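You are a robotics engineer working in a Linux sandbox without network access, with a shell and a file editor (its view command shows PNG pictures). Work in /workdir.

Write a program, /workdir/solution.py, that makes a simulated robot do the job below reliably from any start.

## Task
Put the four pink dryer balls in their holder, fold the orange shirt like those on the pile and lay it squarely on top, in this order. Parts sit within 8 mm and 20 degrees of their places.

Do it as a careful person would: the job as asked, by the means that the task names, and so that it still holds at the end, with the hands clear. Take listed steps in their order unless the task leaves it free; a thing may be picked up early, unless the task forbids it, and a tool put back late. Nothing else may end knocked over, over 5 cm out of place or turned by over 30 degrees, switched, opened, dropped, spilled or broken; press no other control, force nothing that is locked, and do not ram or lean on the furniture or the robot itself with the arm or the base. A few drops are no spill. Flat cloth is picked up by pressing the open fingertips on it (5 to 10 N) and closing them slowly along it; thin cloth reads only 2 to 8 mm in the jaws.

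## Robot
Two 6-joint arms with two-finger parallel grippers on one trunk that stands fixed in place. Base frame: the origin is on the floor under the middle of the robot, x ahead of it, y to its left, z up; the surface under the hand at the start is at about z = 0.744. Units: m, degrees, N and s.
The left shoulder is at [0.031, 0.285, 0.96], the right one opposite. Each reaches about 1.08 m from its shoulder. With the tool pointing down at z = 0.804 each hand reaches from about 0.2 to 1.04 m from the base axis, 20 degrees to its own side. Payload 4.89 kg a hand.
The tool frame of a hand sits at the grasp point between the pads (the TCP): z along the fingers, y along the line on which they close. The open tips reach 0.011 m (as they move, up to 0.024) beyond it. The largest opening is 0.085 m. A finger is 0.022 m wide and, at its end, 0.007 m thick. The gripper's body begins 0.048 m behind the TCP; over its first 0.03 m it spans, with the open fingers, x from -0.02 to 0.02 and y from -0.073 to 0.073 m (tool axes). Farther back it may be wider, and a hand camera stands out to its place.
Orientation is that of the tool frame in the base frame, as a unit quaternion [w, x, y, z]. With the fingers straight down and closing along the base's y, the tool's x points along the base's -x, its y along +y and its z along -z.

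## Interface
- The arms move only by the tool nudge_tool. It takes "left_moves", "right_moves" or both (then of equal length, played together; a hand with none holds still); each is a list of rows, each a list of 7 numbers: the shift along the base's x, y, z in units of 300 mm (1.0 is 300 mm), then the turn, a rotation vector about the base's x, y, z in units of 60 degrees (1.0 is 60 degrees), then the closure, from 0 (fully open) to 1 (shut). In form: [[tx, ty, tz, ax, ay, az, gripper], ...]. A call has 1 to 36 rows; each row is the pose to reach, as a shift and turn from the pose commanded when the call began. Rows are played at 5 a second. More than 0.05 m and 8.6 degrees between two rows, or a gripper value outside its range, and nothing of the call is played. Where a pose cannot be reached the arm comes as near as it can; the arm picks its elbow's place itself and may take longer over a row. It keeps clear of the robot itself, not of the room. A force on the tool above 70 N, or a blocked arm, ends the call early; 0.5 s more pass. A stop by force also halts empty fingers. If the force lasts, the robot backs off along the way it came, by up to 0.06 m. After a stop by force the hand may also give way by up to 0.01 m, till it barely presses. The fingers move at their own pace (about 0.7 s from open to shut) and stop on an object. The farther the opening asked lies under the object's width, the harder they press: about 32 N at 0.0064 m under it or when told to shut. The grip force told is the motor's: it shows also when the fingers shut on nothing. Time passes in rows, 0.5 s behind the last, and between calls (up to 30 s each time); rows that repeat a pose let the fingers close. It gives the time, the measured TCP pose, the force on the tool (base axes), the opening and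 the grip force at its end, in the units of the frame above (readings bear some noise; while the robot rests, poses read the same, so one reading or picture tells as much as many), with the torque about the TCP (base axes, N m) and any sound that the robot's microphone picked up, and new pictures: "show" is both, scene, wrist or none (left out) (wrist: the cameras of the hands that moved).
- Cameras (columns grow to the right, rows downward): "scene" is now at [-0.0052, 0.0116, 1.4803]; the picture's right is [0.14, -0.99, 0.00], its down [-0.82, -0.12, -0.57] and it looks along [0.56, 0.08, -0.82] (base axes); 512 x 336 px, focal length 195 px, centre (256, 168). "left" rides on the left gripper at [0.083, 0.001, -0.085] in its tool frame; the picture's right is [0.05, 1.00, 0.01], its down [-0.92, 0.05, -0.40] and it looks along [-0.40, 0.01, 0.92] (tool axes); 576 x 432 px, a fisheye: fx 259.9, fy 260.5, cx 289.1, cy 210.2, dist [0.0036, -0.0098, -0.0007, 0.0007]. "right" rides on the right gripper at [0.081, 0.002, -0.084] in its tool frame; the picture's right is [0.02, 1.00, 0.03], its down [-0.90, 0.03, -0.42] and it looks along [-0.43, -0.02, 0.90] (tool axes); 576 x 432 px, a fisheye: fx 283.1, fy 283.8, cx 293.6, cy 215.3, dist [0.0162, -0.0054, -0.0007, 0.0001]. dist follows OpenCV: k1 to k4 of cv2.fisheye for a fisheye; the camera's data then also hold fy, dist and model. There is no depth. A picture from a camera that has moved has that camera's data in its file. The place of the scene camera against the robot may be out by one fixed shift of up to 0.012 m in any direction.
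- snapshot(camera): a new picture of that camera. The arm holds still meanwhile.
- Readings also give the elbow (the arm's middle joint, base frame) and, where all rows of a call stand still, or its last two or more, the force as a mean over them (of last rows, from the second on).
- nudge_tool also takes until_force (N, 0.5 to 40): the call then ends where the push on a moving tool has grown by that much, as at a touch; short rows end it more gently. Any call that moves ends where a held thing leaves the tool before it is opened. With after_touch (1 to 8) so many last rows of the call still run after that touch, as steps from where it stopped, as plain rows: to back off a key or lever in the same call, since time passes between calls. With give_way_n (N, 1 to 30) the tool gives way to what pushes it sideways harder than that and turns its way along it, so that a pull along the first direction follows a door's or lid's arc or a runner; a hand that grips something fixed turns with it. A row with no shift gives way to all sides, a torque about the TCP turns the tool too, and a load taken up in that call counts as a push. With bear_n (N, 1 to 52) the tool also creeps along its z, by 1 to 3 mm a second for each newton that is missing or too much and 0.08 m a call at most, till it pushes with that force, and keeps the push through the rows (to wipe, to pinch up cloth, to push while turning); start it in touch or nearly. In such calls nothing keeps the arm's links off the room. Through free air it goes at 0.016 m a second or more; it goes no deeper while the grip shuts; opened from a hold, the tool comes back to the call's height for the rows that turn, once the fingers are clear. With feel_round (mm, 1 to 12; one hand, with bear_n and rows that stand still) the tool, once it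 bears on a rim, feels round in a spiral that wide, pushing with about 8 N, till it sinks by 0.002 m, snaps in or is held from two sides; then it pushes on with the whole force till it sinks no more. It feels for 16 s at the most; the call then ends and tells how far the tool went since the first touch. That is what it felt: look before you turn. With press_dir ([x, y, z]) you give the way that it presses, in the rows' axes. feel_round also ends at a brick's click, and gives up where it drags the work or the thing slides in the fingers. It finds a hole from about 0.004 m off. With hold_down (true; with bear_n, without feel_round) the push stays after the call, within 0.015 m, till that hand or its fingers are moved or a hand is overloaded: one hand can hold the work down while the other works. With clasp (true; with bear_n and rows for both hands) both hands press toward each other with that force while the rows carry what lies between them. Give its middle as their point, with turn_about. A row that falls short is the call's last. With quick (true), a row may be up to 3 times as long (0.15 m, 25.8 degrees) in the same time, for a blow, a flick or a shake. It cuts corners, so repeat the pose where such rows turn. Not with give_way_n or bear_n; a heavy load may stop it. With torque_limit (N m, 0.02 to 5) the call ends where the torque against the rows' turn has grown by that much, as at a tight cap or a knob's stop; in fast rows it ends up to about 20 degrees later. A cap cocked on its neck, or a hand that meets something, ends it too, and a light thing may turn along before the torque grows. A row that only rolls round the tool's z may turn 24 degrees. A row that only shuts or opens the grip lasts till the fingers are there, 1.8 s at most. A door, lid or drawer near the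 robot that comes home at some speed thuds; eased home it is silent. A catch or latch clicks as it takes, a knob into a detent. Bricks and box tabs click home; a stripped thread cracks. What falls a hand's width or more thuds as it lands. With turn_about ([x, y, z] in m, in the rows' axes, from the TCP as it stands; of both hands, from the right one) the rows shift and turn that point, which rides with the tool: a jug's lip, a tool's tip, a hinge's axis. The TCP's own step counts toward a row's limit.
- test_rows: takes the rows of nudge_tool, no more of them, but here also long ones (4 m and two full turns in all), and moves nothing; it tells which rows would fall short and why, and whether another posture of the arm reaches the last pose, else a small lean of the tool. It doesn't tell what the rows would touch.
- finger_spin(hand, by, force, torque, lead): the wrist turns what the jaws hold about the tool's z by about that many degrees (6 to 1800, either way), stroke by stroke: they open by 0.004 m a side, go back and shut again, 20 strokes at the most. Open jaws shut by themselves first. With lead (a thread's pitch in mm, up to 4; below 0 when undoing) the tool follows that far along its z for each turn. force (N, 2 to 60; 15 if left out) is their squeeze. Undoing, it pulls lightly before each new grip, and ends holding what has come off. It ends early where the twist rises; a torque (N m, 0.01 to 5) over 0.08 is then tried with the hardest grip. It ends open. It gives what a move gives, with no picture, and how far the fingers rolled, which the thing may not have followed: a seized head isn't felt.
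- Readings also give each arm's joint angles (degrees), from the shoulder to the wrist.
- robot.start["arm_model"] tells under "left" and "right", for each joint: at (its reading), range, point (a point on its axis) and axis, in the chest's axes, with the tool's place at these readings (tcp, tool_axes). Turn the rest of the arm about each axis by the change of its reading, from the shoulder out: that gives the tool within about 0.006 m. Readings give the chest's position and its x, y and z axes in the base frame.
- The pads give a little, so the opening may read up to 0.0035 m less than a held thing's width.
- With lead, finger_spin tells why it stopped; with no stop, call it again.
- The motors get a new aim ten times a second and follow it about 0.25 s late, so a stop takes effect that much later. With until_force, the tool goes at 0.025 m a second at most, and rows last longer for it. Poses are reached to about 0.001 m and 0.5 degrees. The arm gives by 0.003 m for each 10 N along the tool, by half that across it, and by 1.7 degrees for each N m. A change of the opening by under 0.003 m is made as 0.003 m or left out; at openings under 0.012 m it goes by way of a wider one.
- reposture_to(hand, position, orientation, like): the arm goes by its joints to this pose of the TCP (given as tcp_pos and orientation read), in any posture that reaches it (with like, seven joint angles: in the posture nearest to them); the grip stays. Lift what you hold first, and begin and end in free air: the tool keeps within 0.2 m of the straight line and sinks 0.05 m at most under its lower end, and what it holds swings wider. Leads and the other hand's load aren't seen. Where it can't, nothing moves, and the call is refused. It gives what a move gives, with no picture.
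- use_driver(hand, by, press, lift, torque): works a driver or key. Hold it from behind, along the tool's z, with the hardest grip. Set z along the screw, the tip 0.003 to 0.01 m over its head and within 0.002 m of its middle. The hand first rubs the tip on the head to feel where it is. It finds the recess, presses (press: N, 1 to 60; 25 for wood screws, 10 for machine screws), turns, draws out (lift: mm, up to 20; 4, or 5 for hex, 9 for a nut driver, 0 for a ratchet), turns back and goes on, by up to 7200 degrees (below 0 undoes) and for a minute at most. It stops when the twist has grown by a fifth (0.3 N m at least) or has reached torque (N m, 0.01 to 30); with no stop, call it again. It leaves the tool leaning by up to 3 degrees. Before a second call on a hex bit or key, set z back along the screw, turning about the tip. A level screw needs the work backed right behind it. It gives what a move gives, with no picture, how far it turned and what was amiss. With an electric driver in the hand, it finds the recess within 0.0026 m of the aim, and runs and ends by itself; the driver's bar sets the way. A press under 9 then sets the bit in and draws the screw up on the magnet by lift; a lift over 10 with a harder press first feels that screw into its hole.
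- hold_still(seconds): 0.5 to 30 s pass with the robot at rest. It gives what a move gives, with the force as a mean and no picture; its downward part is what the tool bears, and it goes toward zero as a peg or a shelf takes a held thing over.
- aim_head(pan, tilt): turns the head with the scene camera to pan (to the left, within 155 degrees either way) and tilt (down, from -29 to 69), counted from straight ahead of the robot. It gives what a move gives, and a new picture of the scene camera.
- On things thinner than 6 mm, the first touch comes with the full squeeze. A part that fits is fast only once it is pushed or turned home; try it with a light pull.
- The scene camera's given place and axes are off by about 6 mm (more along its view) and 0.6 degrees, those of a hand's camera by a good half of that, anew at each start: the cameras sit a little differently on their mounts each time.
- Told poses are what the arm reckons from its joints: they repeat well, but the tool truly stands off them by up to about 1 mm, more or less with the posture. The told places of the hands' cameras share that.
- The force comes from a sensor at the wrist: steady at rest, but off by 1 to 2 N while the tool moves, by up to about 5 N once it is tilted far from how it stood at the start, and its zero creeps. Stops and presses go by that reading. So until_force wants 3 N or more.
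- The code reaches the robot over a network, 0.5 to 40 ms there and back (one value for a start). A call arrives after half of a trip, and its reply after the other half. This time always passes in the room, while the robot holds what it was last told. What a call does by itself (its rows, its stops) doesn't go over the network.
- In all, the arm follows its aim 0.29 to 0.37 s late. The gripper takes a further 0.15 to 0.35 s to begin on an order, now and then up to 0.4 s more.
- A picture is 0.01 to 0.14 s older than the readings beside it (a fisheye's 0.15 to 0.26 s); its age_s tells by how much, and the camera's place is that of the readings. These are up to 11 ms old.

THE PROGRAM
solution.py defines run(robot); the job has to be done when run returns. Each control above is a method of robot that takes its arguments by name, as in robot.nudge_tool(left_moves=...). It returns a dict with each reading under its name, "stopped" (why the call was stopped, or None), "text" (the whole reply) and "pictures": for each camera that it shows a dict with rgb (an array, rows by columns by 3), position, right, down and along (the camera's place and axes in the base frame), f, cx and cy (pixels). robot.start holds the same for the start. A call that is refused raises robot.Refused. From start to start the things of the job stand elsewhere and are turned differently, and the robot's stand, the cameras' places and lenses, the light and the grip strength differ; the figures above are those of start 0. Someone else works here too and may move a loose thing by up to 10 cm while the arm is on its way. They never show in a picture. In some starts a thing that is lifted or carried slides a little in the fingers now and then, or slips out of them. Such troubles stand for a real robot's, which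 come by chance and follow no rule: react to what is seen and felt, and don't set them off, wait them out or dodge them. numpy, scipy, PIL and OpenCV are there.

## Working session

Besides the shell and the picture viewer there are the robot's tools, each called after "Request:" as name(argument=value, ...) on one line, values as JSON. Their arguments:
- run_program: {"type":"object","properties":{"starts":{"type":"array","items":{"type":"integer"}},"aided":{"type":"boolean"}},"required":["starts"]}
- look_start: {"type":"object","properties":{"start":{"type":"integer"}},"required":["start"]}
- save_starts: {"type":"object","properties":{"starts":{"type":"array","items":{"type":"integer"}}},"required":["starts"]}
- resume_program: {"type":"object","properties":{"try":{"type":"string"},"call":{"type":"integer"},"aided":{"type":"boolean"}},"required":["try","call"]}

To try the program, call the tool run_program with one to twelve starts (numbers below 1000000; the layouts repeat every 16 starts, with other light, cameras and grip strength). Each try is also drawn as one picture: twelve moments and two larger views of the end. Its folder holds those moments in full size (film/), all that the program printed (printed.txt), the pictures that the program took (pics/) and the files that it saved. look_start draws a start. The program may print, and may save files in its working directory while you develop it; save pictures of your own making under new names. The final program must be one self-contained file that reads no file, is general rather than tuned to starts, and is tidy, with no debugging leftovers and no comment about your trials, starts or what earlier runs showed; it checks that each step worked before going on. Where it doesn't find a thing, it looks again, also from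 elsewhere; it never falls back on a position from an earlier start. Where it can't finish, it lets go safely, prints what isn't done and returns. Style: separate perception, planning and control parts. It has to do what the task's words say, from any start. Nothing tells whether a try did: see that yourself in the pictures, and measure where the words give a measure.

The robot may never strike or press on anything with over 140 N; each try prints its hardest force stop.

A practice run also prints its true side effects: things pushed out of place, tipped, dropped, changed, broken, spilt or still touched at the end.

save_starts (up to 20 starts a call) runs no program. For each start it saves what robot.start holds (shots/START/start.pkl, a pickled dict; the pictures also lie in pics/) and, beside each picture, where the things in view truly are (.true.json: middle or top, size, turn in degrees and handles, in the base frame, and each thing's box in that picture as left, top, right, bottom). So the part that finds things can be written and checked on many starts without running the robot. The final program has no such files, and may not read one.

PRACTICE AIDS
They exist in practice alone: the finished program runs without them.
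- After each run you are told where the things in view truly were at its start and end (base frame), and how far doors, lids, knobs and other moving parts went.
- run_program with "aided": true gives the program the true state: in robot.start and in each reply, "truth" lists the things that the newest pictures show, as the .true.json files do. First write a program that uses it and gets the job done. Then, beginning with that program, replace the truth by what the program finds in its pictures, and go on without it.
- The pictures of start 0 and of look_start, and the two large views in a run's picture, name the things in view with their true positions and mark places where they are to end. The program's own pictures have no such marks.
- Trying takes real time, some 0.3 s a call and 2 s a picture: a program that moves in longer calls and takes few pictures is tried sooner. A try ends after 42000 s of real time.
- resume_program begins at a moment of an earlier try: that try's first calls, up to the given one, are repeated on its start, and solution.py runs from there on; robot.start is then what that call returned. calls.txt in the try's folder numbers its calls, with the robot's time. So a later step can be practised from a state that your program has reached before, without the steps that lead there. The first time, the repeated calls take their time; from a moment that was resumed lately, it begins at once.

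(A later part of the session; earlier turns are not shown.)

```bash
cd /workdir/dev; cat src/20_plan.py src/22_plan_shirt.py
```

```text
# ======================================================================================
# Planning
# ======================================================================================

ARM_BASE = {hand: np.array([0.06, 0.42 * SIDE[hand], 0.96]) for hand in HANDS}
UPPER_ARM, FOREARM, WRIST_LINK, HAND_LENGTH = 0.425, 0.392, 0.1, 0.242
SHOULDER_OFFSET, WRIST_OFFSET = 0.138, 0.134
SELF_CLEARANCE, ARM_CLEARANCE, TRUNK_FRONT = 0.14, 0.16, 0.19

Posture = namedtuple("Posture", "stretch pitch swing roll inner wrist knuckle")


def posture(hand, pos, rot):
    """Elbow-up solution of an arm: shoulder-to-wrist distance, wrist angles and wrist places."""
    knuckle = pos - HAND_LENGTH * rot[:, 2]
    offset = knuckle - ARM_BASE[hand]
    radius = max(np.hypot(offset[0], offset[1]), WRIST_OFFSET + 1e-6)
    ahead = at(heading(yaw_of(offset) + SIDE[hand] * np.degrees(np.arcsin(WRIST_OFFSET / radius))), 0)
    across = at(left_of(ahead), 0)
    forward, sideways, upward = rot[:, 2] @ ahead, rot[:, 2] @ across, rot[2, 2]
    link = unit(forward * UP - upward * ahead)
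    wrist = knuckle - WRIST_LINK * link
    out, height = (wrist - ARM_BASE[hand]) @ ahead, wrist[2] - ARM_BASE[hand][2]
    stretch = np.hypot(out, height) * np.sign(out)
    bend = (stretch ** 2 + FOREARM ** 2 - UPPER_ARM ** 2) / (2 * abs(stretch) * FOREARM + 1e-9)
    forearm = 90 - yaw_of((out, height)) + np.degrees(np.arccos(np.clip(bend, -1, 1)))
    return Posture(stretch, forearm + yaw_of((-upward, forward)),
                   np.degrees(np.arcsin(np.clip(sideways, -1, 1))),
                   yaw_of((-link @ rot[:, 0], link @ rot[:, 1])), -SIDE[hand] * across, wrist, knuckle)


def reaches(hand, pos, rot, spare=0.015):
    arm = posture(hand, pos, rot)
    return (0.17 < arm.stretch < UPPER_ARM + FOREARM - spare and arm.pitch < 265
            and abs(arm.swing) < 70 and abs(arm.roll) < 165)


def arm_links(hand, pose):
    """Points along the middle of an arm: its upper arm, its forearm and its hand."""
    arm, base = posture(hand, pose.pos, pose.rot), ARM_BASE[hand]
    forearm_end = arm.wrist - WRIST_OFFSET * arm.inner
    chord = unit(forearm_end - base)
    out = np.clip((arm.stretch ** 2 + UPPER_ARM ** 2 - FOREARM ** 2) / (2 * abs(arm.stretch)), 0, UPPER_ARM)
    elbow = base + out * chord + np.sqrt(UPPER_ARM ** 2 - out ** 2) * unit(UP - chord[2] * chord)
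    aside = SHOULDER_OFFSET * arm.inner
    palm, camera = pose.pos + np.array([(0, 0, -0.1), (0.07, 0, -0.1)]) @ pose.rot.T
    return (along([base - 0.15 * UP, base, base + aside, elbow + aside, elbow], 0.04),
            along([elbow, forearm_end, arm.wrist], 0.03), along([arm.wrist, arm.knuckle, palm, camera], 0.03))


def strain(hand, pose, ground):
    """Zero where an arm takes a pose freely; `ground(place, radius)` is the height of what lies below."""
    arm = posture(hand, pose.pos, pose.rot)
    on_hand = pose.pos + np.array([(0.088, 0, -0.09), (0, 0.068, -0.055), (0, -0.068, -0.055)]) @ pose.rot.T
    bulges = zip((arm.wrist, arm.wrist - WRIST_OFFSET * arm.inner, arm.knuckle, *on_hand),
                 (0.085, 0.065, 0.07, 0.04, 0.006, 0.006))
    excess = [ground(point, radius) + radius - point[2] for point, radius in bulges]
    excess += [arm.stretch + 0.015 - UPPER_ARM - FOREARM, 0.2 - arm.stretch, (arm.pitch - 260) / 500,
               (abs(arm.swing) - 66) / 500, (abs(arm.roll) - 165) / 500]
    if arm.stretch < 0.4:
        upper_arm, _, end = arm_links(hand, pose)
        excess += [SELF_CLEARANCE - cdist(upper_arm, end).min(), TRUNK_FRONT - end[:, 0].min()]
    return max(0.0, *excess)


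def clash(*arms):
    """Zero where arms, given as points along their middles, keep clear of each other."""
    return max(0.0, ARM_CLEARANCE - cdist(*arms).min()) if len(arms) == 2 else 0.0


def easiest(hand, poses, ground):
    """The first of some poses that the arm takes freely, or else the least strained one."""
    tried = []
    for pose in poses:
        tried.append((strain(hand, pose, ground), pose))
        if tried[-1][0] == 0:
            break
    return min(tried, key=lambda option: option[0])[1]


def outward_yaw(hand, place):
    """The way an arm points when its hand is over a place."""
    offset = np.asarray(place[:2]) - ARM_BASE[hand][:2]
    ratio = WRIST_OFFSET / max(np.linalg.norm(offset), 0.2)
    return yaw_of(offset) + SIDE[hand] * np.degrees(np.arcsin(ratio))


def viewpoint(hand, target, height, yaw=None, slant=0.12, spare=0):
    """A pose that puts the hand's camera as nearly over `target` as the arm allows.

    `spare` degrees more of the picture are kept for what lies on the near side of it.
    """
    yaw = outward_yaw(hand, target) if yaw is None else yaw
    for back in np.arange(slant * height, 0.6, 0.02):
        angle = np.degrees(np.arctan2(back, height))
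        for lean in np.arange(min(max(angle - 20, 0), angle - spare), angle - spare + 1, 5):
            rot = tool_axes(yaw, lean)
            pos = target + at(-back * heading(yaw), height) - rot @ [0.082, 0.0, -0.085]
            if reaches(hand, pos, rot):
                return Pose(pos, rot)
    return Pose(target + height * UP, tool_axes(yaw))


def holder_cells(holder):
    reach = (holder.size.mean() - 0.004) / 4 * np.sqrt(2)
    return [holder.centre + reach * heading(holder.yaw + 45 + 90 * k) for k in range(4)]


def best_orientation(hand, pos, cost_of_yaw, most_lean):
    """The cheapest orientation with level jaws that reaches `pos` and the air above it."""
    best, least = None, np.inf
    outward = outward_yaw(hand, pos)
    for yaw in outward + np.arange(-90, 91, 7.5):
        for lean in np.arange(0, most_lean + 1, 5):
            rot = tool_axes(yaw, lean)
            if reaches(hand, pos, rot) and reaches(hand, pos + 0.06 * UP, rot):
                cost = cost_of_yaw(yaw) + lean / 30 + abs(yaw - outward) / 150
                if cost < least:
                    best, least = rot, cost
                break
    return best


def plan_ball_grasp(hand, ball, room):
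    """Orientation whose open fingers stay clear; `room` tells the free distance at places."""
    def crowding(yaw):
        spots = ball[:2] + np.outer([-0.065, -0.045, 0.045, 0.065], left_of(heading(yaw)))
        return max(0.0, 0.035 - room(spots).min()) / 0.01
    return best_orientation(hand, ball, crowding, 30)


def plan_ball_release(hand, cell, holder):
    """Orientation that puts the fingers in a cell's corners, between its neighbours."""
    return best_orientation(hand, cell, lambda yaw: (wrap(yaw - holder.yaw - 45, 90) / 35) ** 2, 55)


def leaned(hand, tips, rot, gap=0.0):
    """A pose with the fingertips at `tips`, swung outward from `rot` no more than reaching needs."""
    axis = at(-left_of(heading(outward_yaw(hand, tips))), 0)
    homeward = at(unit(ARM_BASE[hand][:2] - tips[:2]), 0)
    for short in np.arange(0, 0.3, 0.02):
        for angle in range(0, int(np.interp(tips[2] - NOMINAL_TABLE_Z, (0.01, 0.25), (41, 101))), 5):
            pose = tips_pose(tips + short * homeward, turn(axis, angle) @ rot, gap)
            if reaches(hand, *pose[:2], 0.02):
                return pose
    return tips_pose(tips, rot, gap)


def tips_pose(tips, rot, gap):
    """The pose that has the lowest edge of the fingertips at the height of `tips`."""
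    return Pose(tips + FINGER_WIDTH / 2 * abs(rot[2, 0]) * UP - tip_reach(gap) * rot[:, 2], rot, gap)


def level_jaws(hand, tips, yaw, gap):
    """A pose whose jaws close level, as nearly across `yaw` as reaching allows."""
    outward = outward_yaw(hand, tips)
    for share in (0.0, 0.25, 0.5, 0.75, 1.0):
        for lean in range(0, 41, 5):
            pose = tips_pose(tips, tool_axes(yaw + share * wrap(outward - yaw), lean), gap)
            if reaches(hand, *pose[:2]):
                return pose
    return pose


def edge_axes(inward, tilt, camera_side):
    """Jaws one over the other, for an edge: the tips swing toward the yaw `inward` by `tilt`.

    The camera is to the left (`camera_side` 1) or to the right (-1) of that way.
    """
    return tool_axes(inward - 90 * camera_side, 0.0, tilt * camera_side)


def lower_tip_pose(tip, rot, gap):
    """The pose that has the outer edge of the lower fingertip at `tip`."""
    return tips_pose(tip + (gap / 2 + FINGER_THICKNESS) * np.sign(rot[2, 1]) * rot[:, 1], rot, gap)


def nearest_yaw(hand, place, yaw):
    """Of the two yaws that close the jaws along the same line, the easier one for the wrist."""
    outward = outward_yaw(hand, place)
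    return outward + wrap(yaw - outward, 180)


def nearer_hand(*places):
    return min(HANDS, key=lambda hand: max(distance(ARM_BASE[hand][:2], place[:2]) for place in places))


def reach_cost(hand, places, height=0.0):
    """Zero where a hand works at ease at a height over the table; steep where it cannot."""
    radius = np.linalg.norm(places - ARM_BASE[hand][:2], axis=-1)
    limit = np.interp(height, (0.0, 0.4, 0.6, 0.82), (1.04, 1.03, 0.98, 0.85))
    return (np.maximum(radius - limit + 0.17, 0) + 20 * np.maximum(radius - limit, 0)
            + 5 * np.maximum(0.38 - radius, 0))


def crowding_cost(clearance, wanted):
    """Grows as cloth comes nearer than `wanted` to other things or to the table's edges."""
    return np.maximum(wanted - clearance, 0) + 60 * np.maximum(0.015 - clearance, 0)


def table_places(table, step=0.02):
    deep, along = np.meshgrid(np.arange(0.02, table.DEPTH, step), np.arange(0.05, 1.1, step))
    return table.corner + deep.reshape(-1, 1) * table.inward + along.reshape(-1, 1) * table.rightward


def covering(outline):
    """Places along an outline and inside it, dense enough to miss no obstacle."""
    inner = [place for place in Grid((0.0, 0.0), 0.5, 0.1).places().reshape(-1, 2)
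             if cv2.pointPolygonTest(outline.astype(np.float32), tuple(place), True) > 0.02]
    return np.vstack([along([*outline, outline[0]], 0.06), inner])


Trail = namedtuple("Trail", "cost holder start end")


def plan_trail(table, room, holder, length=0.42):
    """A stroke that trails the hanging shirt's tip out on the table, toward the free hand."""
    options = []
    starts = table_places(table)
    for swing in (0, -20, 20):
        way = SIDE[holder] * heading(table.yaw + 90 + swing)
        track = starts[:, None] + np.linspace(0, length, 7)[:, None] * way
        cost = (crowding_cost(np.minimum(room(track), table.margin(track)).min(1) - 0.11, 0.08)
                + reach_cost(holder, starts, 0.82) + reach_cost(holder, track[:, -1], 0.5)
                + 2 * reach_cost(OTHER[holder], track[:, 2]) + 0.05 * np.abs(track[:, 1, 1]) + abs(swing) / 2000)
        options.append(Trail(cost.min(), holder, *track[cost.argmin(), [0, -1]]))
    return min(options, key=lambda option: option.cost)


def plan_frame(table, room, lying, swept, grips):
    """The best axes for the shirt on the table, with its hem away from the robot.

    In those axes the outline `lying` has to be on the table and `swept` clear of other things;
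    `grips` are the left hand's (u, v, height), which the right hand mirrors.
    """
    origins, options = table_places(table), []
    for swing in range(-40, 57, 6):
        frame = Frame(origins[:, None], table.yaw + swing)
        cost = (crowding_cost(room(frame.to_base(covering(swept))).min(1), 0.05)
                + 0.7 * np.maximum(0.01 - table.margin(frame.to_base(swept)), 0).sum(1)
                + crowding_cost(table.margin(frame.to_base(lying)).min(1), 0.04)
                + 0.05 * np.abs(origins[:, 1]) + abs(frame.yaw) / 1500)
        for hand in HANDS:
            for u, v, height in grips:
                cost += reach_cost(hand, frame.to_base([SIDE[hand] * u, v])[:, 0], height)
        options.append((cost.min(), Frame(origins[cost.argmin()], frame.yaw)))
    return min(options, key=lambda option: option[0])[1]


def plan_cuff_frame(table, room):
    """Where the shirt is laid while it is held by both cuffs."""
    return plan_frame(table, room, mirrored([(0.25, 0), (0.14, 0.21)]),
                      mirrored([(0.43, -0.03), (0.43, 0.16), (0.2, 0.34)]),
                      [(0.38, 0, 0), (0.38, 0.3, 0.33), (0.11, 0.18, 0)])


def plan_fold_frame(table, room):
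    """Where the shirt is spread out and folded."""
    return plan_frame(table, room, mirrored([(0.06, -0.2), (0.16, -0.16), (0.27, -0.05), (0.27, 0.0), (0.14, 0.21)]),
                      mirrored([(0.24, -0.28), (0.39, -0.1), (0.39, 0.02), (0.2, 0.22)]),
                      [(0.11, 0.185, 0), (0.11, -0.3, 0.45), (0.16, -0.22, 0), (0.36, -0.02, 0), (0.06, 0.17, 0)])


def spreading_path(frame, side, cuff, table):
    """(place, height, swing) that swing a pinched cuff out to where the sleeve lies at ease."""
    start = frame.to_local(cuff) * [side, 1] - ARMPIT
    length = distance(CUFF, ARMPIT) - 0.03
    if table.margin(cuff) < 0.035:
        length = np.clip(np.linalg.norm(start) - 0.03, 0.13, length)
    first, last = yaw_of(start), yaw_of(CUFF - ARMPIT)
    steps = ((0.25, 0.75, 0.08), (0.8, 0.68, 0.1), (1.0, 0.9, 0.04), (1.0, 1.0, 0.012), (1.0, 0.98, 0.003))
    return [(frame.to_base((ARMPIT + reach * length * heading(first + share * (last - first))) * [side, 1]),
             height, -10 * side * share) for share, reach, height in steps]


def turning_path(start, end, floor):
    """(place, height) of the arc that folds cloth over, halfway between two places."""
    middle, radius = (start + end) / 2, distance(start, end) / 2
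    return [(middle + out * (start - middle), floor + up * radius)
            for out, up in ((0.94, 0.33), (0.3, 0.84), (-0.33, 0.87), (-0.82, 0.48), (-1.0, 0.05))]


# Where a sleeve that lies across the back is turned toward the hem: a point on the crease, its normal.
SLEEVE_CREASE = np.array([-0.05, 0.0]), heading(34)


def side_fold_path(frame, sleeve_end, half, pinch):
    """(place, height, swing) that fold a side over at `half` from the middle and lay its sleeve along it."""
    local = frame.to_local(sleeve_end)
    mirror = np.array([np.sign(local[0]), 1])
    start = local * mirror - [pinch / 2, 0]
    across = np.array([2 * half - start[0], start[1]])
    steps = [(*step, 0.0) for step in turning_path(start, across, 0.008)]
    point, normal = SLEEVE_CREASE
    beyond = (point - across) @ normal
    if beyond > 0.035:
        steps += [(*step, -68 * share * mirror[0]) for step, share
                  in zip(turning_path(across, across + 2 * beyond * normal, 0.012), (0.1, 0.4, 0.7, 0.95, 1.0))]
    return [(frame.to_base(place * mirror), height, swing) for place, height, swing in steps]


class Grip(namedtuple("Grip", "place inward camera_side slew", defaults=(0.0,))):
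    """A hold on an edge of the folded shirt, in the shirt's axes; the fingers point `slew` off `inward`."""

    def tip(self, frame, z, short=0.0):
        return at(frame.to_base(self.place) - short * heading(frame.yaw + self.inward), z)

    def axes(self, frame, tilt, droop):
        """The tool's axes, with the cloth sloping down from the fingers by `droop`."""
        return (turn(at(-frame.axes[0], 0), droop)
                @ edge_axes(frame.yaw + self.inward + self.slew, tilt, self.camera_side))


def grip_pose(hand, grip, frame, z, gap, ground, tilt, roll=None):
    """The pose for a grip, as near to `tilt` as the arm allows.

    `roll` turns the jaws about the fingers, as far as the wrist lets it; it is given as the
    angle and the wrist's roll to be expected there.
    """
    tip = grip.tip(frame, z)

    def pose(option):
        rot = grip.axes(frame, *option)
        if roll:
            rot = rot @ turn(UP, roll[0])
            wrist = roll[1] + wrap(posture(hand, *tips_pose(tip, rot, gap)[:2]).roll - roll[1])
            rot = rot @ turn(UP, np.clip(wrist, -160, 160) - wrist)
        return lower_tip_pose(tip, rot, gap) if gap else tips_pose(tip, rot, gap)

    options = [(angle, droop) for angle in range(tilt, 27, -4) for droop in range(0, 51, 5)]
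    options.sort(key=lambda option: tilt - option[0] + 0.8 * option[1])
    return easiest(hand, map(pose, options), ground)


def side_grip(hand, place, frame, z, ground):
    """A grip from the side, pointing ahead no more than reaching needs."""
    grips = [Grip(np.array(place), -90 * SIDE[hand], -SIDE[hand], ahead * SIDE[hand]) for ahead in range(0, 61, 10)]

    def cost(grip):
        pose = grip_pose(hand, grip, frame, z, 0.02, ground, 48)
        return 30 * strain(hand, pose, ground) - abs(pose.rot[2, 1]) + abs(pose.rot[2, 0]) + abs(grip.slew) / 300

    return min(grips, key=cost)


HalfFold = namedtuple("HalfFold", "grip rot path")


def plan_half_fold(hand, frame, u, start, end, z, ground):
    """A grip on a shoulder and the poses that turn it over, from v = `start` to v = `end`."""
    side = SIDE[hand]

    def middle_roll(camera_side):
        rot = edge_axes(frame.yaw - 90 * side, 48, camera_side) @ turn(UP, -90 * side)
        return posture(hand, at(frame.to_base([u, 0]), z + 0.15), rot).roll

    camera_side = min((1, -1), key=lambda option: abs(middle_roll(option)) - 10 * side * option)
    slew = side_grip(hand, (u, end), frame, z + 0.02, ground).slew

    def pose(share, rise, angle, tilt, gap=0.0):
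        grip = Grip(np.array([u, start + share * (end - start)]), -90 * side, camera_side, share * slew)
        return grip_pose(hand, grip, frame, z + rise * (end - start), gap, ground, tilt,
                         roll=(-side * angle, middle_roll(camera_side) + side * (90 - angle)))

    steps = ((0.03, 0.14, 15, 40), (0.2, 0.34, 50, 44), (0.47, 0.45, 90, 48), (0.75, 0.4, 130, 48),
             (0.93, 0.21, 165, 48), (1.0, 0.085, 180, 48))
    return HalfFold(Grip(np.array([u, start]), -90 * side, camera_side), pose(0, 0, 0, 36, 0.014).rot,
                    [pose(*step) for step in steps])


# How the held edge of a packet goes from hanging to lying: the shares of the packet's length
# by which it is back and up, and the best tilt and droop of the fingers there.
Stage = namedtuple("Stage", "back rise angles")
HANGING, SLOPING, LYING = Stage(1.0, 1.0, (40, 30)), Stage(0.25, 0.47, (50, 20)), Stage(0.0, 0.05, (50, 0))
PACKET_HEIGHT = 0.035

Carry = namedtuple("Carry", "strain rising crossing laying")


def holding_pose(grip, packet, z, stage, angles):
    """The pose of a hand that holds a packet at a stage of laying it on a surface at height z."""
    frame, length = Frame(packet.centre, packet.yaw), grip.place[1] + packet.size[0] / 2
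    tip = grip._replace(place=grip.place - [0, stage.back * length]).tip(frame, z + stage.rise * length)
    return lower_tip_pose(tip, grip.axes(frame, *angles), 0.008)._replace(gap=0.0)


def holding_angles(grips, packet, z, stage, ground, like=None):
    """The tilt and droop of each hand, as near to the stage's and to `like` as the arms allow."""
    def below(place, radius):
        lying = stage is LYING and box_distance(packet, place) < radius - 0.01
        return max(ground(place, radius), lying * (z + PACKET_HEIGHT))

    def choices(hand):
        wanted = np.mean([stage.angles, like[hand]], axis=0) if like else stage.angles
        found = []
        for angles in product(range(0, 61, 10), range(-40, 61, 10)):
            pose = holding_pose(grips[hand], packet, z, stage, angles)
            cost = strain(hand, pose, below) + (distance(angles, wanted) / 1200) ** 2
            found.append((cost, angles, np.vstack(arm_links(hand, pose))))
        return sorted(found, key=lambda choice: choice[0])

    best, least = None, np.inf
    for pair in product(*map(choices, grips)):
        costs, angles, links = zip(*pair)
        if sum(costs) < least and sum(costs) + clash(*links) < least:
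            best, least = dict(zip(grips, angles)), sum(costs) + clash(*links)
    return best


def plan_carry(grips, packet, z, target, target_z, ground):
    """Poses that lift the packet till it hangs, take it over the target and lay it down there."""
    def box(share):
        return Box(packet.centre + share * (target.centre - packet.centre), packet.size,
                   packet.yaw + share * wrap(target.yaw - packet.yaw))

    def poses(share, level, stage, angles):
        return {hand: holding_pose(grip, box(share), level, stage, angles[hand]) for hand, grip in grips.items()}

    def solved(share, level, stage, like=None):
        return poses(share, level, stage, holding_angles(grips, box(share), level, stage, ground, like))

    high, stations, keys = max(z, target_z) + 0.025, (0.0, 0.45, 0.7, 0.85, 1.0), []
    for share in reversed(stations):
        keys.insert(0, holding_angles(grips, box(share), high, HANGING, ground, keys[0] if keys else None))
    shares = (1 - np.cos(np.linspace(0, np.pi, int(distance(packet.centre, target.centre) / 0.018) + 6))) / 2
    crossing = [poses(share, high, HANGING, {hand: [np.interp(share, stations, angle) for angle
                                                    in zip(*(key[hand] for key in keys))] for hand in grips})
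                for share in shares]
    rising = [solved(0, z, SLOPING), crossing[0]]
    laying = [solved(1, target_z, HANGING, keys[-1]), solved(1, target_z, SLOPING), solved(1, target_z, LYING)]
    worst = max(max(clash(*(np.vstack(arm_links(*item)) for item in step.items())),
                    *(strain(*item, ground) for item in step.items())) for step in rising + crossing + laying)
    return Carry(worst, rising, crossing[1:], laying)


def collar_grip(hand, packet, depth, target):
    """A grip on the middle of the collar's edge, with the wrist far from its limits."""
    def roll(side):
        return max(abs(posture(hand, at(box.centre, NOMINAL_TABLE_Z), edge_axes(box.yaw + 180, 50, side)).roll)
                   for box in (packet, target))
    return Grip(np.array([0.0, packet.size[0] / 2 - depth]), 180.0, min((1, -1), key=roll))


def stopovers(table, room, ground, packet, target, hand):
    """Free places on the table from which `hand` alone can take the packet by its collar, the best first."""
    places = table_places(table, 0.05)
    places = places[(room(places) > 0.17) & (table.margin(places) > 0.13)]
    for place in sorted(places, key=lambda place: distance(place, packet.centre)):
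        box = Box(place, packet.size, packet.yaw + wrap(target.yaw - packet.yaw) / 2)
        lift = grip_pose(hand, collar_grip(hand, box, -0.03, target), Frame(place, box.yaw), table.z, FULL_GAP, ground, 48)
        if strain(hand, lift, ground) == 0 and abs(lift.rot[2, 1]) > 0.73:
            yield box


def plan_squaring(packet, pile):
    """A push that moves the packet over the pile's middle, as (from, to, yaw); None if it lies true.

    Only the three folded edges are firm enough to be pushed.
    """
    frame, skew = Frame(pile.centre, pile.yaw), np.radians(abs(wrap(packet.yaw - pile.yaw)))
    offset = frame.to_local(packet.centre)
    outward = np.array(max([(1, 0), (-1, 0), (0, -1)], key=lambda way: offset @ way))
    if offset @ outward + 0.045 * skew < 0.009:
        return None
    half = np.abs(outward) @ packet.size[::-1] / 2 + FINGER_WIDTH / 2
    beside = offset - (offset @ outward) * outward - [0, 0.012 * abs(outward[0])]
    start = beside + (half + offset @ outward + 0.045 * skew + 0.014) * outward
    return frame.to_base(start), frame.to_base(beside + (half - 0.005) * outward), yaw_of(outward @ frame.axes)
```

```bash
cd /workdir/dev; cat src/30_control.py src/40_job.py
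```

```text
# ======================================================================================
# Control
# ======================================================================================

ROW_TIME = 0.2
ROW_SHIFT, ROW_TURN = 0.049, 8.4
BRISK, STEADY, SLOW = 0.42, 0.23, 0.1

# A leg takes hands to poses: at a top speed, in at least so many rows, eased or evenly.
Leg = namedtuple("Leg", "poses speed rows eased", defaults=(STEADY, 1, False))


def pause(rows=1):
    return Leg({}, rows=rows)


def rows_apart(a, b):
    """How many of the longest plain rows lie between two poses."""
    return max(distance(a.pos, b.pos) / ROW_SHIFT, np.linalg.norm(turn_between(a.rot, b.rot)) / ROW_TURN)


class Rig:
    """Both arms: moves given as poses in the base frame, readings and pictures."""

    def __init__(self, robot):
        self.robot = robot
        self.reading = robot.start
        self.aim = {hand: self.measured(hand) for hand in HANDS}

    @property
    def time(self):
        return self.reading["t"]

    def measured(self, hand):
        w, x, y, z = self.reading[hand + "_orientation"]
        return Pose(np.array(self.reading[hand + "_tcp_pos"], float),
                    Rotation.from_quat([x, y, z, w]).as_matrix(), min(self.gap(hand), FULL_GAP))

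    def gap(self, hand):
        return float(self.reading[hand + "_finger_gap"])

    def tips(self, hand):
        return self.aim[hand].pos + tip_reach(self.aim[hand].gap) * self.aim[hand].rot[:, 2]

    def look(self, camera):
        return View(self.robot.snapshot(camera=camera)["pictures"][camera])

    def face(self, point):
        """Turn the head to a point and return what it sees."""
        offset = point - [0.0, 0.0, 1.49]
        tilt = np.clip(-yaw_of((np.hypot(offset[0], offset[1]), offset[2])), -28, 68)
        self.reading = self.robot.aim_head(pan=yaw_of(offset), tilt=float(tilt))
        return View(self.reading["pictures"]["scene"])

    def move(self, *legs, **options):
        """Play legs in turn, passing over a few rows that fall short. Returns whether they ran through."""
        rows, skips = self._rows(legs), 0
        while rows:
            missed = self._play(rows[:36], options)
            if self.reading["stopped"] or (missed and skips == 4):
                return False
            if missed:
                rest, skips = missed + rows[36:], skips + 1
                rows = self._rows([Leg(row, BRISK) for row in rest[min(skips, len(rest) - 1):]])
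            else:
                rows = rows[36:]
        return True

    def _rows(self, legs):
        hands = [hand for hand in HANDS if any(hand in leg.poses for leg in legs)] or ["left"]
        rows = [{hand: self.aim[hand] for hand in hands}]
        for leg in legs:
            paths = {hand: self._path(hand, rows[-1][hand], leg.poses.get(hand, Pose())) for hand in hands}
            length = max(length for _, length in paths.values()) * (np.pi / 2 if leg.eased else 1)
            count = max(leg.rows, int(np.ceil(length / (leg.speed * ROW_TIME))))
            shares = np.arange(1, count + 1) / count
            if leg.eased:
                shares = (1 - np.cos(np.pi * shares)) / 2
            rows += [{hand: paths[hand][0](share) for hand in hands} for share in shares]
        return rows[1:]

    @staticmethod
    def _path(hand, start, goal):
        """A straight path as a function of its share, and its length with turns counted in."""
        goal = Pose(*(old if new is None else new for old, new in zip(start, goal)))
        axis = np.cross(start.rot[:, 2], goal.rot[:, 2])
        swing = yaw_of((start.rot[:, 2] @ goal.rot[:, 2], np.linalg.norm(axis)))
        twist = yaw_of((turn(axis, swing) @ start.rot).T @ goal.rot[:, 0])

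        def pose(share):
            return Pose(start.pos + share * (goal.pos - start.pos),
                        turn(axis, swing * share) @ start.rot @ turn(UP, twist * share),
                        start.gap + share * (goal.gap - start.gap))

        if abs(twist) > 20:
            rolls = [posture(hand, *pose(share)[:2]).roll for share in np.linspace(0, 1, 9)]
            if np.abs(np.diff(rolls)).max() > 200:
                twist -= 360 * np.sign(twist)
        return pose, max(distance(start.pos, goal.pos), np.hypot(swing, twist) * ROW_SHIFT / ROW_TURN)

    def _play(self, rows, options):
        """One call. Returns the rows that a shortfall left unplayed."""
        options = dict(options)
        for hand in rows[0]:
            start, track = self.aim[hand], [row[hand] for row in rows]
            options[hand + "_moves"] = [
                [*((pose.pos - start.pos) / 0.3).tolist(),
                 *(turn_between(start.rot, pose.rot) / 60).tolist(),
                 float(np.clip(1 - pose.gap / FULL_GAP, 0, 1))] for pose in track]
            if any(rows_apart(a, b) > 1 for a, b in zip([start] + track, track)):
                options["quick"] = True
        self.reading = self.robot.nudge_tool(**options)
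        short = re.search(r"out of reach[^\n]*?rows? (\d+)", self.reading["text"])
        for hand, goal in rows[-1].items():
            here = self.measured(hand)
            gap = rows[min(int(short[1]), len(rows)) - 1][hand].gap if short else goal.gap
            lost = self.reading["stopped"] or short or rows_apart(here, goal) > 0.4
            self.aim[hand] = Pose(here.pos, here.rot, gap) if lost else goal
        arrived = all(rows_apart(self.aim[hand], goal) < 0.4 and self.aim[hand].gap == goal.gap
                      for hand, goal in rows[-1].items())
        return rows[int(short[1]) - 1:] if short and not arrived else []

    def travel(self, poses, clear_z, *then):
        """Take hands to poses, crossing the table no lower than `clear_z`."""
        rise, cross = {}, {}
        for hand, pose in poses.items():
            here = self.aim[hand].pos
            if distance(here[:2], pose.pos[:2]) > 0.03:
                if here[2] < clear_z - 0.005:
                    rise[hand] = Pose(at(here, clear_z))
                if pose.pos[2] < clear_z - 0.005:
                    cross[hand] = pose._replace(pos=at(pose.pos, clear_z))
        legs = [Leg(rise, BRISK)] if rise else []
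        legs.append(Leg({**poses, **cross}, BRISK))
        legs += [Leg(poses)] if cross else []
        return self.move(*legs, *then)

    def touch_down(self, hand, depth):
        """Lower a hand till it touches. Returns the fingertips' height, or None."""
        if self.move(Leg({hand: Pose(self.aim[hand].pos - depth * UP)}, 0.02), until_force=3.5):
            return None
        return self.measured(hand).pos[2] - tip_reach(self.gap(hand))


# ======================================================================================
# The job
# ======================================================================================

PATIENCE = 1500  # seconds after which no new attempt at the shirt is begun


class Scene:
    """What is known of the table and the things on it, and the looks that keep it fresh."""

    LOOKOUTS = ((0.55, 0.33), (0.68, 0.22), (0.4, 0.55), (0.38, 0.25))

    def __init__(self, rig):
        self.rig = rig
        self.z = NOMINAL_TABLE_Z
        self.table = self.holder = self.pile = self.heap = None
        self.balls = []
        self.bearing = 0.0

    @property
    def clear_z(self):
        return self.z + 0.15

    def overview(self, lookout):
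        x, y = self.LOOKOUTS[lookout % len(self.LOOKOUTS)]
        swing = turn(UP, np.clip(self.bearing, -25, 25))
        poses = {hand: Pose(swing @ [x, y * SIDE[hand], self.z + 0.38], swing @ tool_axes(0), FULL_GAP)
                 for hand in HANDS}
        self.rig.travel(poses, self.clear_z, pause(2))
        return [self.rig.look(camera) for camera in ("scene",) + HANDS]

    def survey(self):
        """Find everything, measuring the table's height by touch."""
        views = []
        for lookout in range(len(self.LOOKOUTS)):
            views += self.overview(lookout)
            if self._identify(views):
                break
            views.append(self.rig.face(at(0.7 * heading(self.bearing), self.z)))
        else:
            raise Stuck("the table, the holder, the pile or the shirt was not found")
        self._feel_height()
        self._identify(views)

    def _identify(self, views):
        grid = Grid((0.65, 0.0), 1.0, 0.004)

        def nearest_sighting(finder, place_of):
            seen = [(view, finder(view, grid, self.z)) for view in views]
            seen = [(distance(view.pos[:2], place_of(found)) / (view.pos[2] - self.z), found)
                    for view, found in seen if found is not None]
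            return min(seen, key=lambda sighting: sighting[0])[1] if seen else None

        holder = nearest_sighting(find_holder, lambda box: box.centre)
        pile = nearest_sighting(find_pile, lambda box: box.centre)
        heap = nearest_sighting(find_heap, lambda place: place)
        places = [box.centre for box in (holder, pile) if box] + ([] if heap is None else [heap])
        if places:
            self.bearing = yaw_of(np.mean(places, axis=0))
        if len(places) < 3:
            return False
        table = find_table(views, self.z, np.array(places))
        if table is None:
            return False
        self.holder, self.pile, self.heap, self.table = holder, pile, heap, table
        self.list_balls(views)
        return True

    def list_balls(self, views):
        """Merge the balls of several views, trusting the steepest sighting of each."""
        grid = Grid((0.65, 0.0), 1.0, 0.004)
        seen = [(distance(view.pos[:2], ball) / (view.pos[2] - self.z), ball)
                for view in views for ball in find_balls(view, grid, self.z)]
        self.balls = []
        for slant, ball in sorted(seen, key=lambda sighting: sighting[0]):
            if (slant < 1.6 and self.table.margin(ball) > -0.02
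                    and all(distance(ball, known) > 0.042 for known in self.balls)):
                self.balls.append(ball)

    def room(self, places, but=None):
        """Free distance round places, up to the holder, the pile and the balls."""
        free = np.minimum(box_distance(self.holder, places), box_distance(self.pile, places) - 0.01)
        for ball in self.balls:
            if but is None or distance(ball, but) > 0.03:
                free = np.minimum(free, np.linalg.norm(places[..., :2] - ball, axis=-1) - BALL_RADIUS)
        return free

    def ground(self, place, radius):
        """The height of the highest known thing within a radius of a place."""
        if box_distance(self.pile, place) < radius + 0.01:
            return self.z + PILE_HEIGHT
        return self.z + (2.4 * BALL_RADIUS if box_distance(self.holder, place) < radius else 0.0)

    def free_spot(self, hands, near):
        """An empty place on the table that the hands reach with their fingers down."""
        places = Grid(near, 0.6, 0.03).places().reshape(-1, 2)
        free = np.minimum(self.room(places), self.table.margin(places))
        free = np.minimum(free, np.linalg.norm(places - self.heap, axis=1) - 0.13)
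        merit = np.minimum(free, 0.12) - 0.1 * np.linalg.norm(places - near, axis=1)
        for place in places[np.argsort(-merit)]:
            if all(reaches(hand, at(place, self.z + rise), tool_axes(outward_yaw(hand, place)), 0.03)
                   for hand in hands for rise in (0.0, 0.16)):
                return place
        raise Stuck("no free place on the table is within reach")

    def _feel_height(self):
        spot = self.free_spot(["right"], (self.heap + self.pile.centre) / 2)
        above = Pose(at(spot, self.z + 0.045), tool_axes(outward_yaw("right", spot)), 0.0)
        self.rig.travel({"right": above}, self.clear_z, pause())
        height = self.rig.touch_down("right", 0.055)
        if height is None:
            raise Stuck("the table's top was not felt")
        self.z = self.table.z = height
        self.rig.move(Leg({"right": Pose(at(spot, self.clear_z))}))


class BallStowing:
    """Takes the loose balls to the holder's cells, one by one."""

    GRASP_HEIGHT = 0.036
    SEATED = 0.014

    def __init__(self, rig, scene):
        self.rig, self.scene = rig, scene

    def run(self):
        scene = self.scene
        for attempt in range(16):
            loose = [ball for ball in scene.balls if not self._seated(ball)]
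            if loose and self._stow(min(loose, key=lambda ball: distance(ball, scene.holder.centre))):
                continue
            if not loose and not self._empty_cells(self._holder_hand()):
                return
            views = scene.overview(attempt)
            grid = Grid(scene.holder.centre, 0.3, 0.003)
            sightings = (find_holder(view, grid, scene.z) for view in reversed(views))
            scene.holder = next((box for box in sightings if box), scene.holder)
            scene.list_balls(views)
            self._empty_cells(self._holder_hand())
        raise Stuck("not all four balls are in the holder")

    def _seated(self, ball):
        return min(distance(ball, cell) for cell in holder_cells(self.scene.holder)) < self.SEATED

    def _holder_hand(self):
        return min(HANDS, key=lambda hand: distance(ARM_BASE[hand][:2], self.scene.holder.centre))

    def _go(self, hand, pose):
        """Bring a hand to rest at a pose while the other one waits on its own side."""
        idle = OTHER[hand]
        aside = Pose(np.array([0.45, 0.5 * SIDE[idle], self.scene.z + 0.36]), tool_axes(0))
        self.rig.travel({hand: pose, idle: aside}, self.scene.clear_z, pause(2))

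    def _holds_ball(self, hand):
        return self.rig.aim[hand].gap < 0.03 < self.rig.gap(hand)

    def _refresh_balls(self, hand, view, centre, radius):
        """Replace what is known of the balls round a place by what a close view shows."""
        scene = self.scene
        seen = find_balls(view, Grid(centre, radius + 0.04, 0.0015), scene.z)
        if self._holds_ball(hand):
            toward_held = unit(self.rig.aim[hand].pos - view.pos)
            seen = [ball for ball in seen
                    if unit(at(ball, scene.z + BALL_RADIUS) - view.pos) @ toward_held < 0.955]
        seen = [ball for ball in seen if distance(ball, centre) < radius]
        scene.balls = seen + [ball for ball in scene.balls if distance(ball, centre) >= radius
                              and all(distance(ball, new) > 0.04 for new in seen)]
        return seen

    def _empty_cells(self, hand):
        """Look at the holder from above and return its empty cells."""
        scene = self.scene
        for height in (0.26, 0.26, 0.38, 0.26, 0.45, 0.26):
            self._go(hand, viewpoint(hand, at(scene.holder.centre, scene.z), height))
            view = self.rig.look(hand)
            holder = find_holder(view, Grid(scene.holder.centre, 0.25, 0.001), scene.z)
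            if holder is None:
                continue
            shift = distance(holder.centre, scene.holder.centre)
            scene.holder = holder
            if shift < 0.025 and height < 0.3:
                balls = self._refresh_balls(hand, view, holder.centre, 0.085)
                return [cell for cell in holder_cells(holder)
                        if all(distance(cell, ball) > self.SEATED for ball in balls)]
        raise Stuck("the ball holder is no longer to be seen")

    def _stow(self, ball):
        """Take one ball to the holder, or nearer to the hand that reaches the holder."""
        scene = self.scene
        hand = self._holder_hand()
        if self._grasp_pose(hand, ball) is not None:
            return self._pick(hand, ball) and self._put_in_holder(hand)
        hand = OTHER[hand]
        if not self._pick(hand, ball):
            return False
        spot = scene.free_spot(HANDS, ball)
        low = Pose(at(spot, scene.z + self.GRASP_HEIGHT + 0.012), tool_axes(outward_yaw(hand, spot)))
        self._go(hand, low)
        self.rig.touch_down(hand, 0.025)
        self._let_go(hand)
        scene.balls.append(spot)
        return True

    def _grasp_pose(self, hand, ball):
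        scene = self.scene
        lifted = 0.012 if box_distance(scene.holder, ball) < 0 else 0.0
        middle = at(ball, scene.z + BALL_RADIUS + lifted)
        rot = plan_ball_grasp(hand, middle, lambda spots: scene.room(spots, but=ball))
        if rot is None:
            return None
        return Pose(middle - (self.GRASP_HEIGHT - BALL_RADIUS) * rot[:, 2], rot, 0.078)

    def _pick(self, hand, ball):
        rig, scene = self.rig, self.scene
        back = 0.13
        for _ in range(7):
            grasp = self._grasp_pose(hand, ball)
            if grasp is None:
                return False
            self._go(hand, grasp._replace(pos=grasp.pos - back * grasp.rot[:, 2]))
            seen = self._refresh_balls(hand, rig.look(hand), ball, 0.13 if back > 0.1 else 0.035)
            seen = [found for found in seen if not self._seated(found)]
            if not seen:
                if back > 0.1:
                    return False
                back = 0.16
                continue
            found = min(seen, key=lambda place: distance(place, ball))
            shift, ball = found - ball, found
            if back < 0.1 and np.linalg.norm(shift) < 0.01:
                break
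            back = 0.055 if np.linalg.norm(shift) < 0.03 else 0.13
        else:
            return False
        goal = grasp.pos + at(shift, 0)
        arrived = rig.move(Leg({hand: Pose(goal - 0.04 * grasp.rot[:, 2])}, SLOW), Leg({hand: Pose(goal)}, SLOW))
        if arrived:
            rig.move(Leg({hand: Pose(gap=0.056)}), Leg({hand: Pose(gap=0.02)}))
        rig.move(Leg({hand: Pose(goal + 0.02 * UP)}, SLOW), Leg({hand: Pose(goal + 0.02 * UP - 0.11 * grasp.rot[:, 2])}))
        scene.balls = [known for known in scene.balls if distance(known, ball) > 0.02]
        return self._holds_ball(hand)

    def _put_in_holder(self, hand):
        rig, scene = self.rig, self.scene
        for _ in range(4):
            cells = self._empty_cells(hand)
            if not self._holds_ball(hand):
                return False
            if not cells:
                raise Stuck("the holder has no empty cell for the ball in hand")
            cell = max(cells, key=lambda place: distance(place, ARM_BASE[hand][:2]))
            rot = plan_ball_release(hand, at(cell, scene.z + 0.04), scene.holder)
            if rot is None:
                raise Stuck("the holder is out of reach")
            beyond = tip_reach(rig.gap(hand)) - (self.GRASP_HEIGHT - BALL_RADIUS)
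            tips_below = beyond * abs(rot[2, 2]) + FINGER_WIDTH / 2 * abs(rot[2, 0])
            rim = scene.z + HOLDER_HEIGHT * scene.holder.size.mean() / 0.123
            goal = at(cell, rim + tips_below + 0.002) - (self.GRASP_HEIGHT - BALL_RADIUS) * rot[:, 2]
            self._go(hand, Pose(goal + 0.05 * UP, rot))
            if not self._holds_ball(hand):
                return False
            if holder_in_place(rig.look(hand), scene.holder, scene.z):
                break
        else:
            raise Stuck("the holder does not stay in place")
        rig.move(Leg({hand: Pose(goal + 0.018 * UP)}, SLOW))
        rig.move(Leg({hand: Pose(goal)}, 0.025), until_force=5)
        self._let_go(hand)
        self._empty_cells(hand)
        return True

    def _let_go(self, hand):
        here = self.rig.aim[hand]
        self.rig.move(Leg({hand: Pose(gap=min(self.rig.gap(hand) + 0.01, FULL_GAP))}), pause(2),
                      Leg({hand: Pose(here.pos + 0.02 * UP - 0.03 * here.rot[:, 2])}, SLOW),
                      Leg({hand: Pose(here.pos + 0.05 * UP - 0.07 * here.rot[:, 2])}))
```

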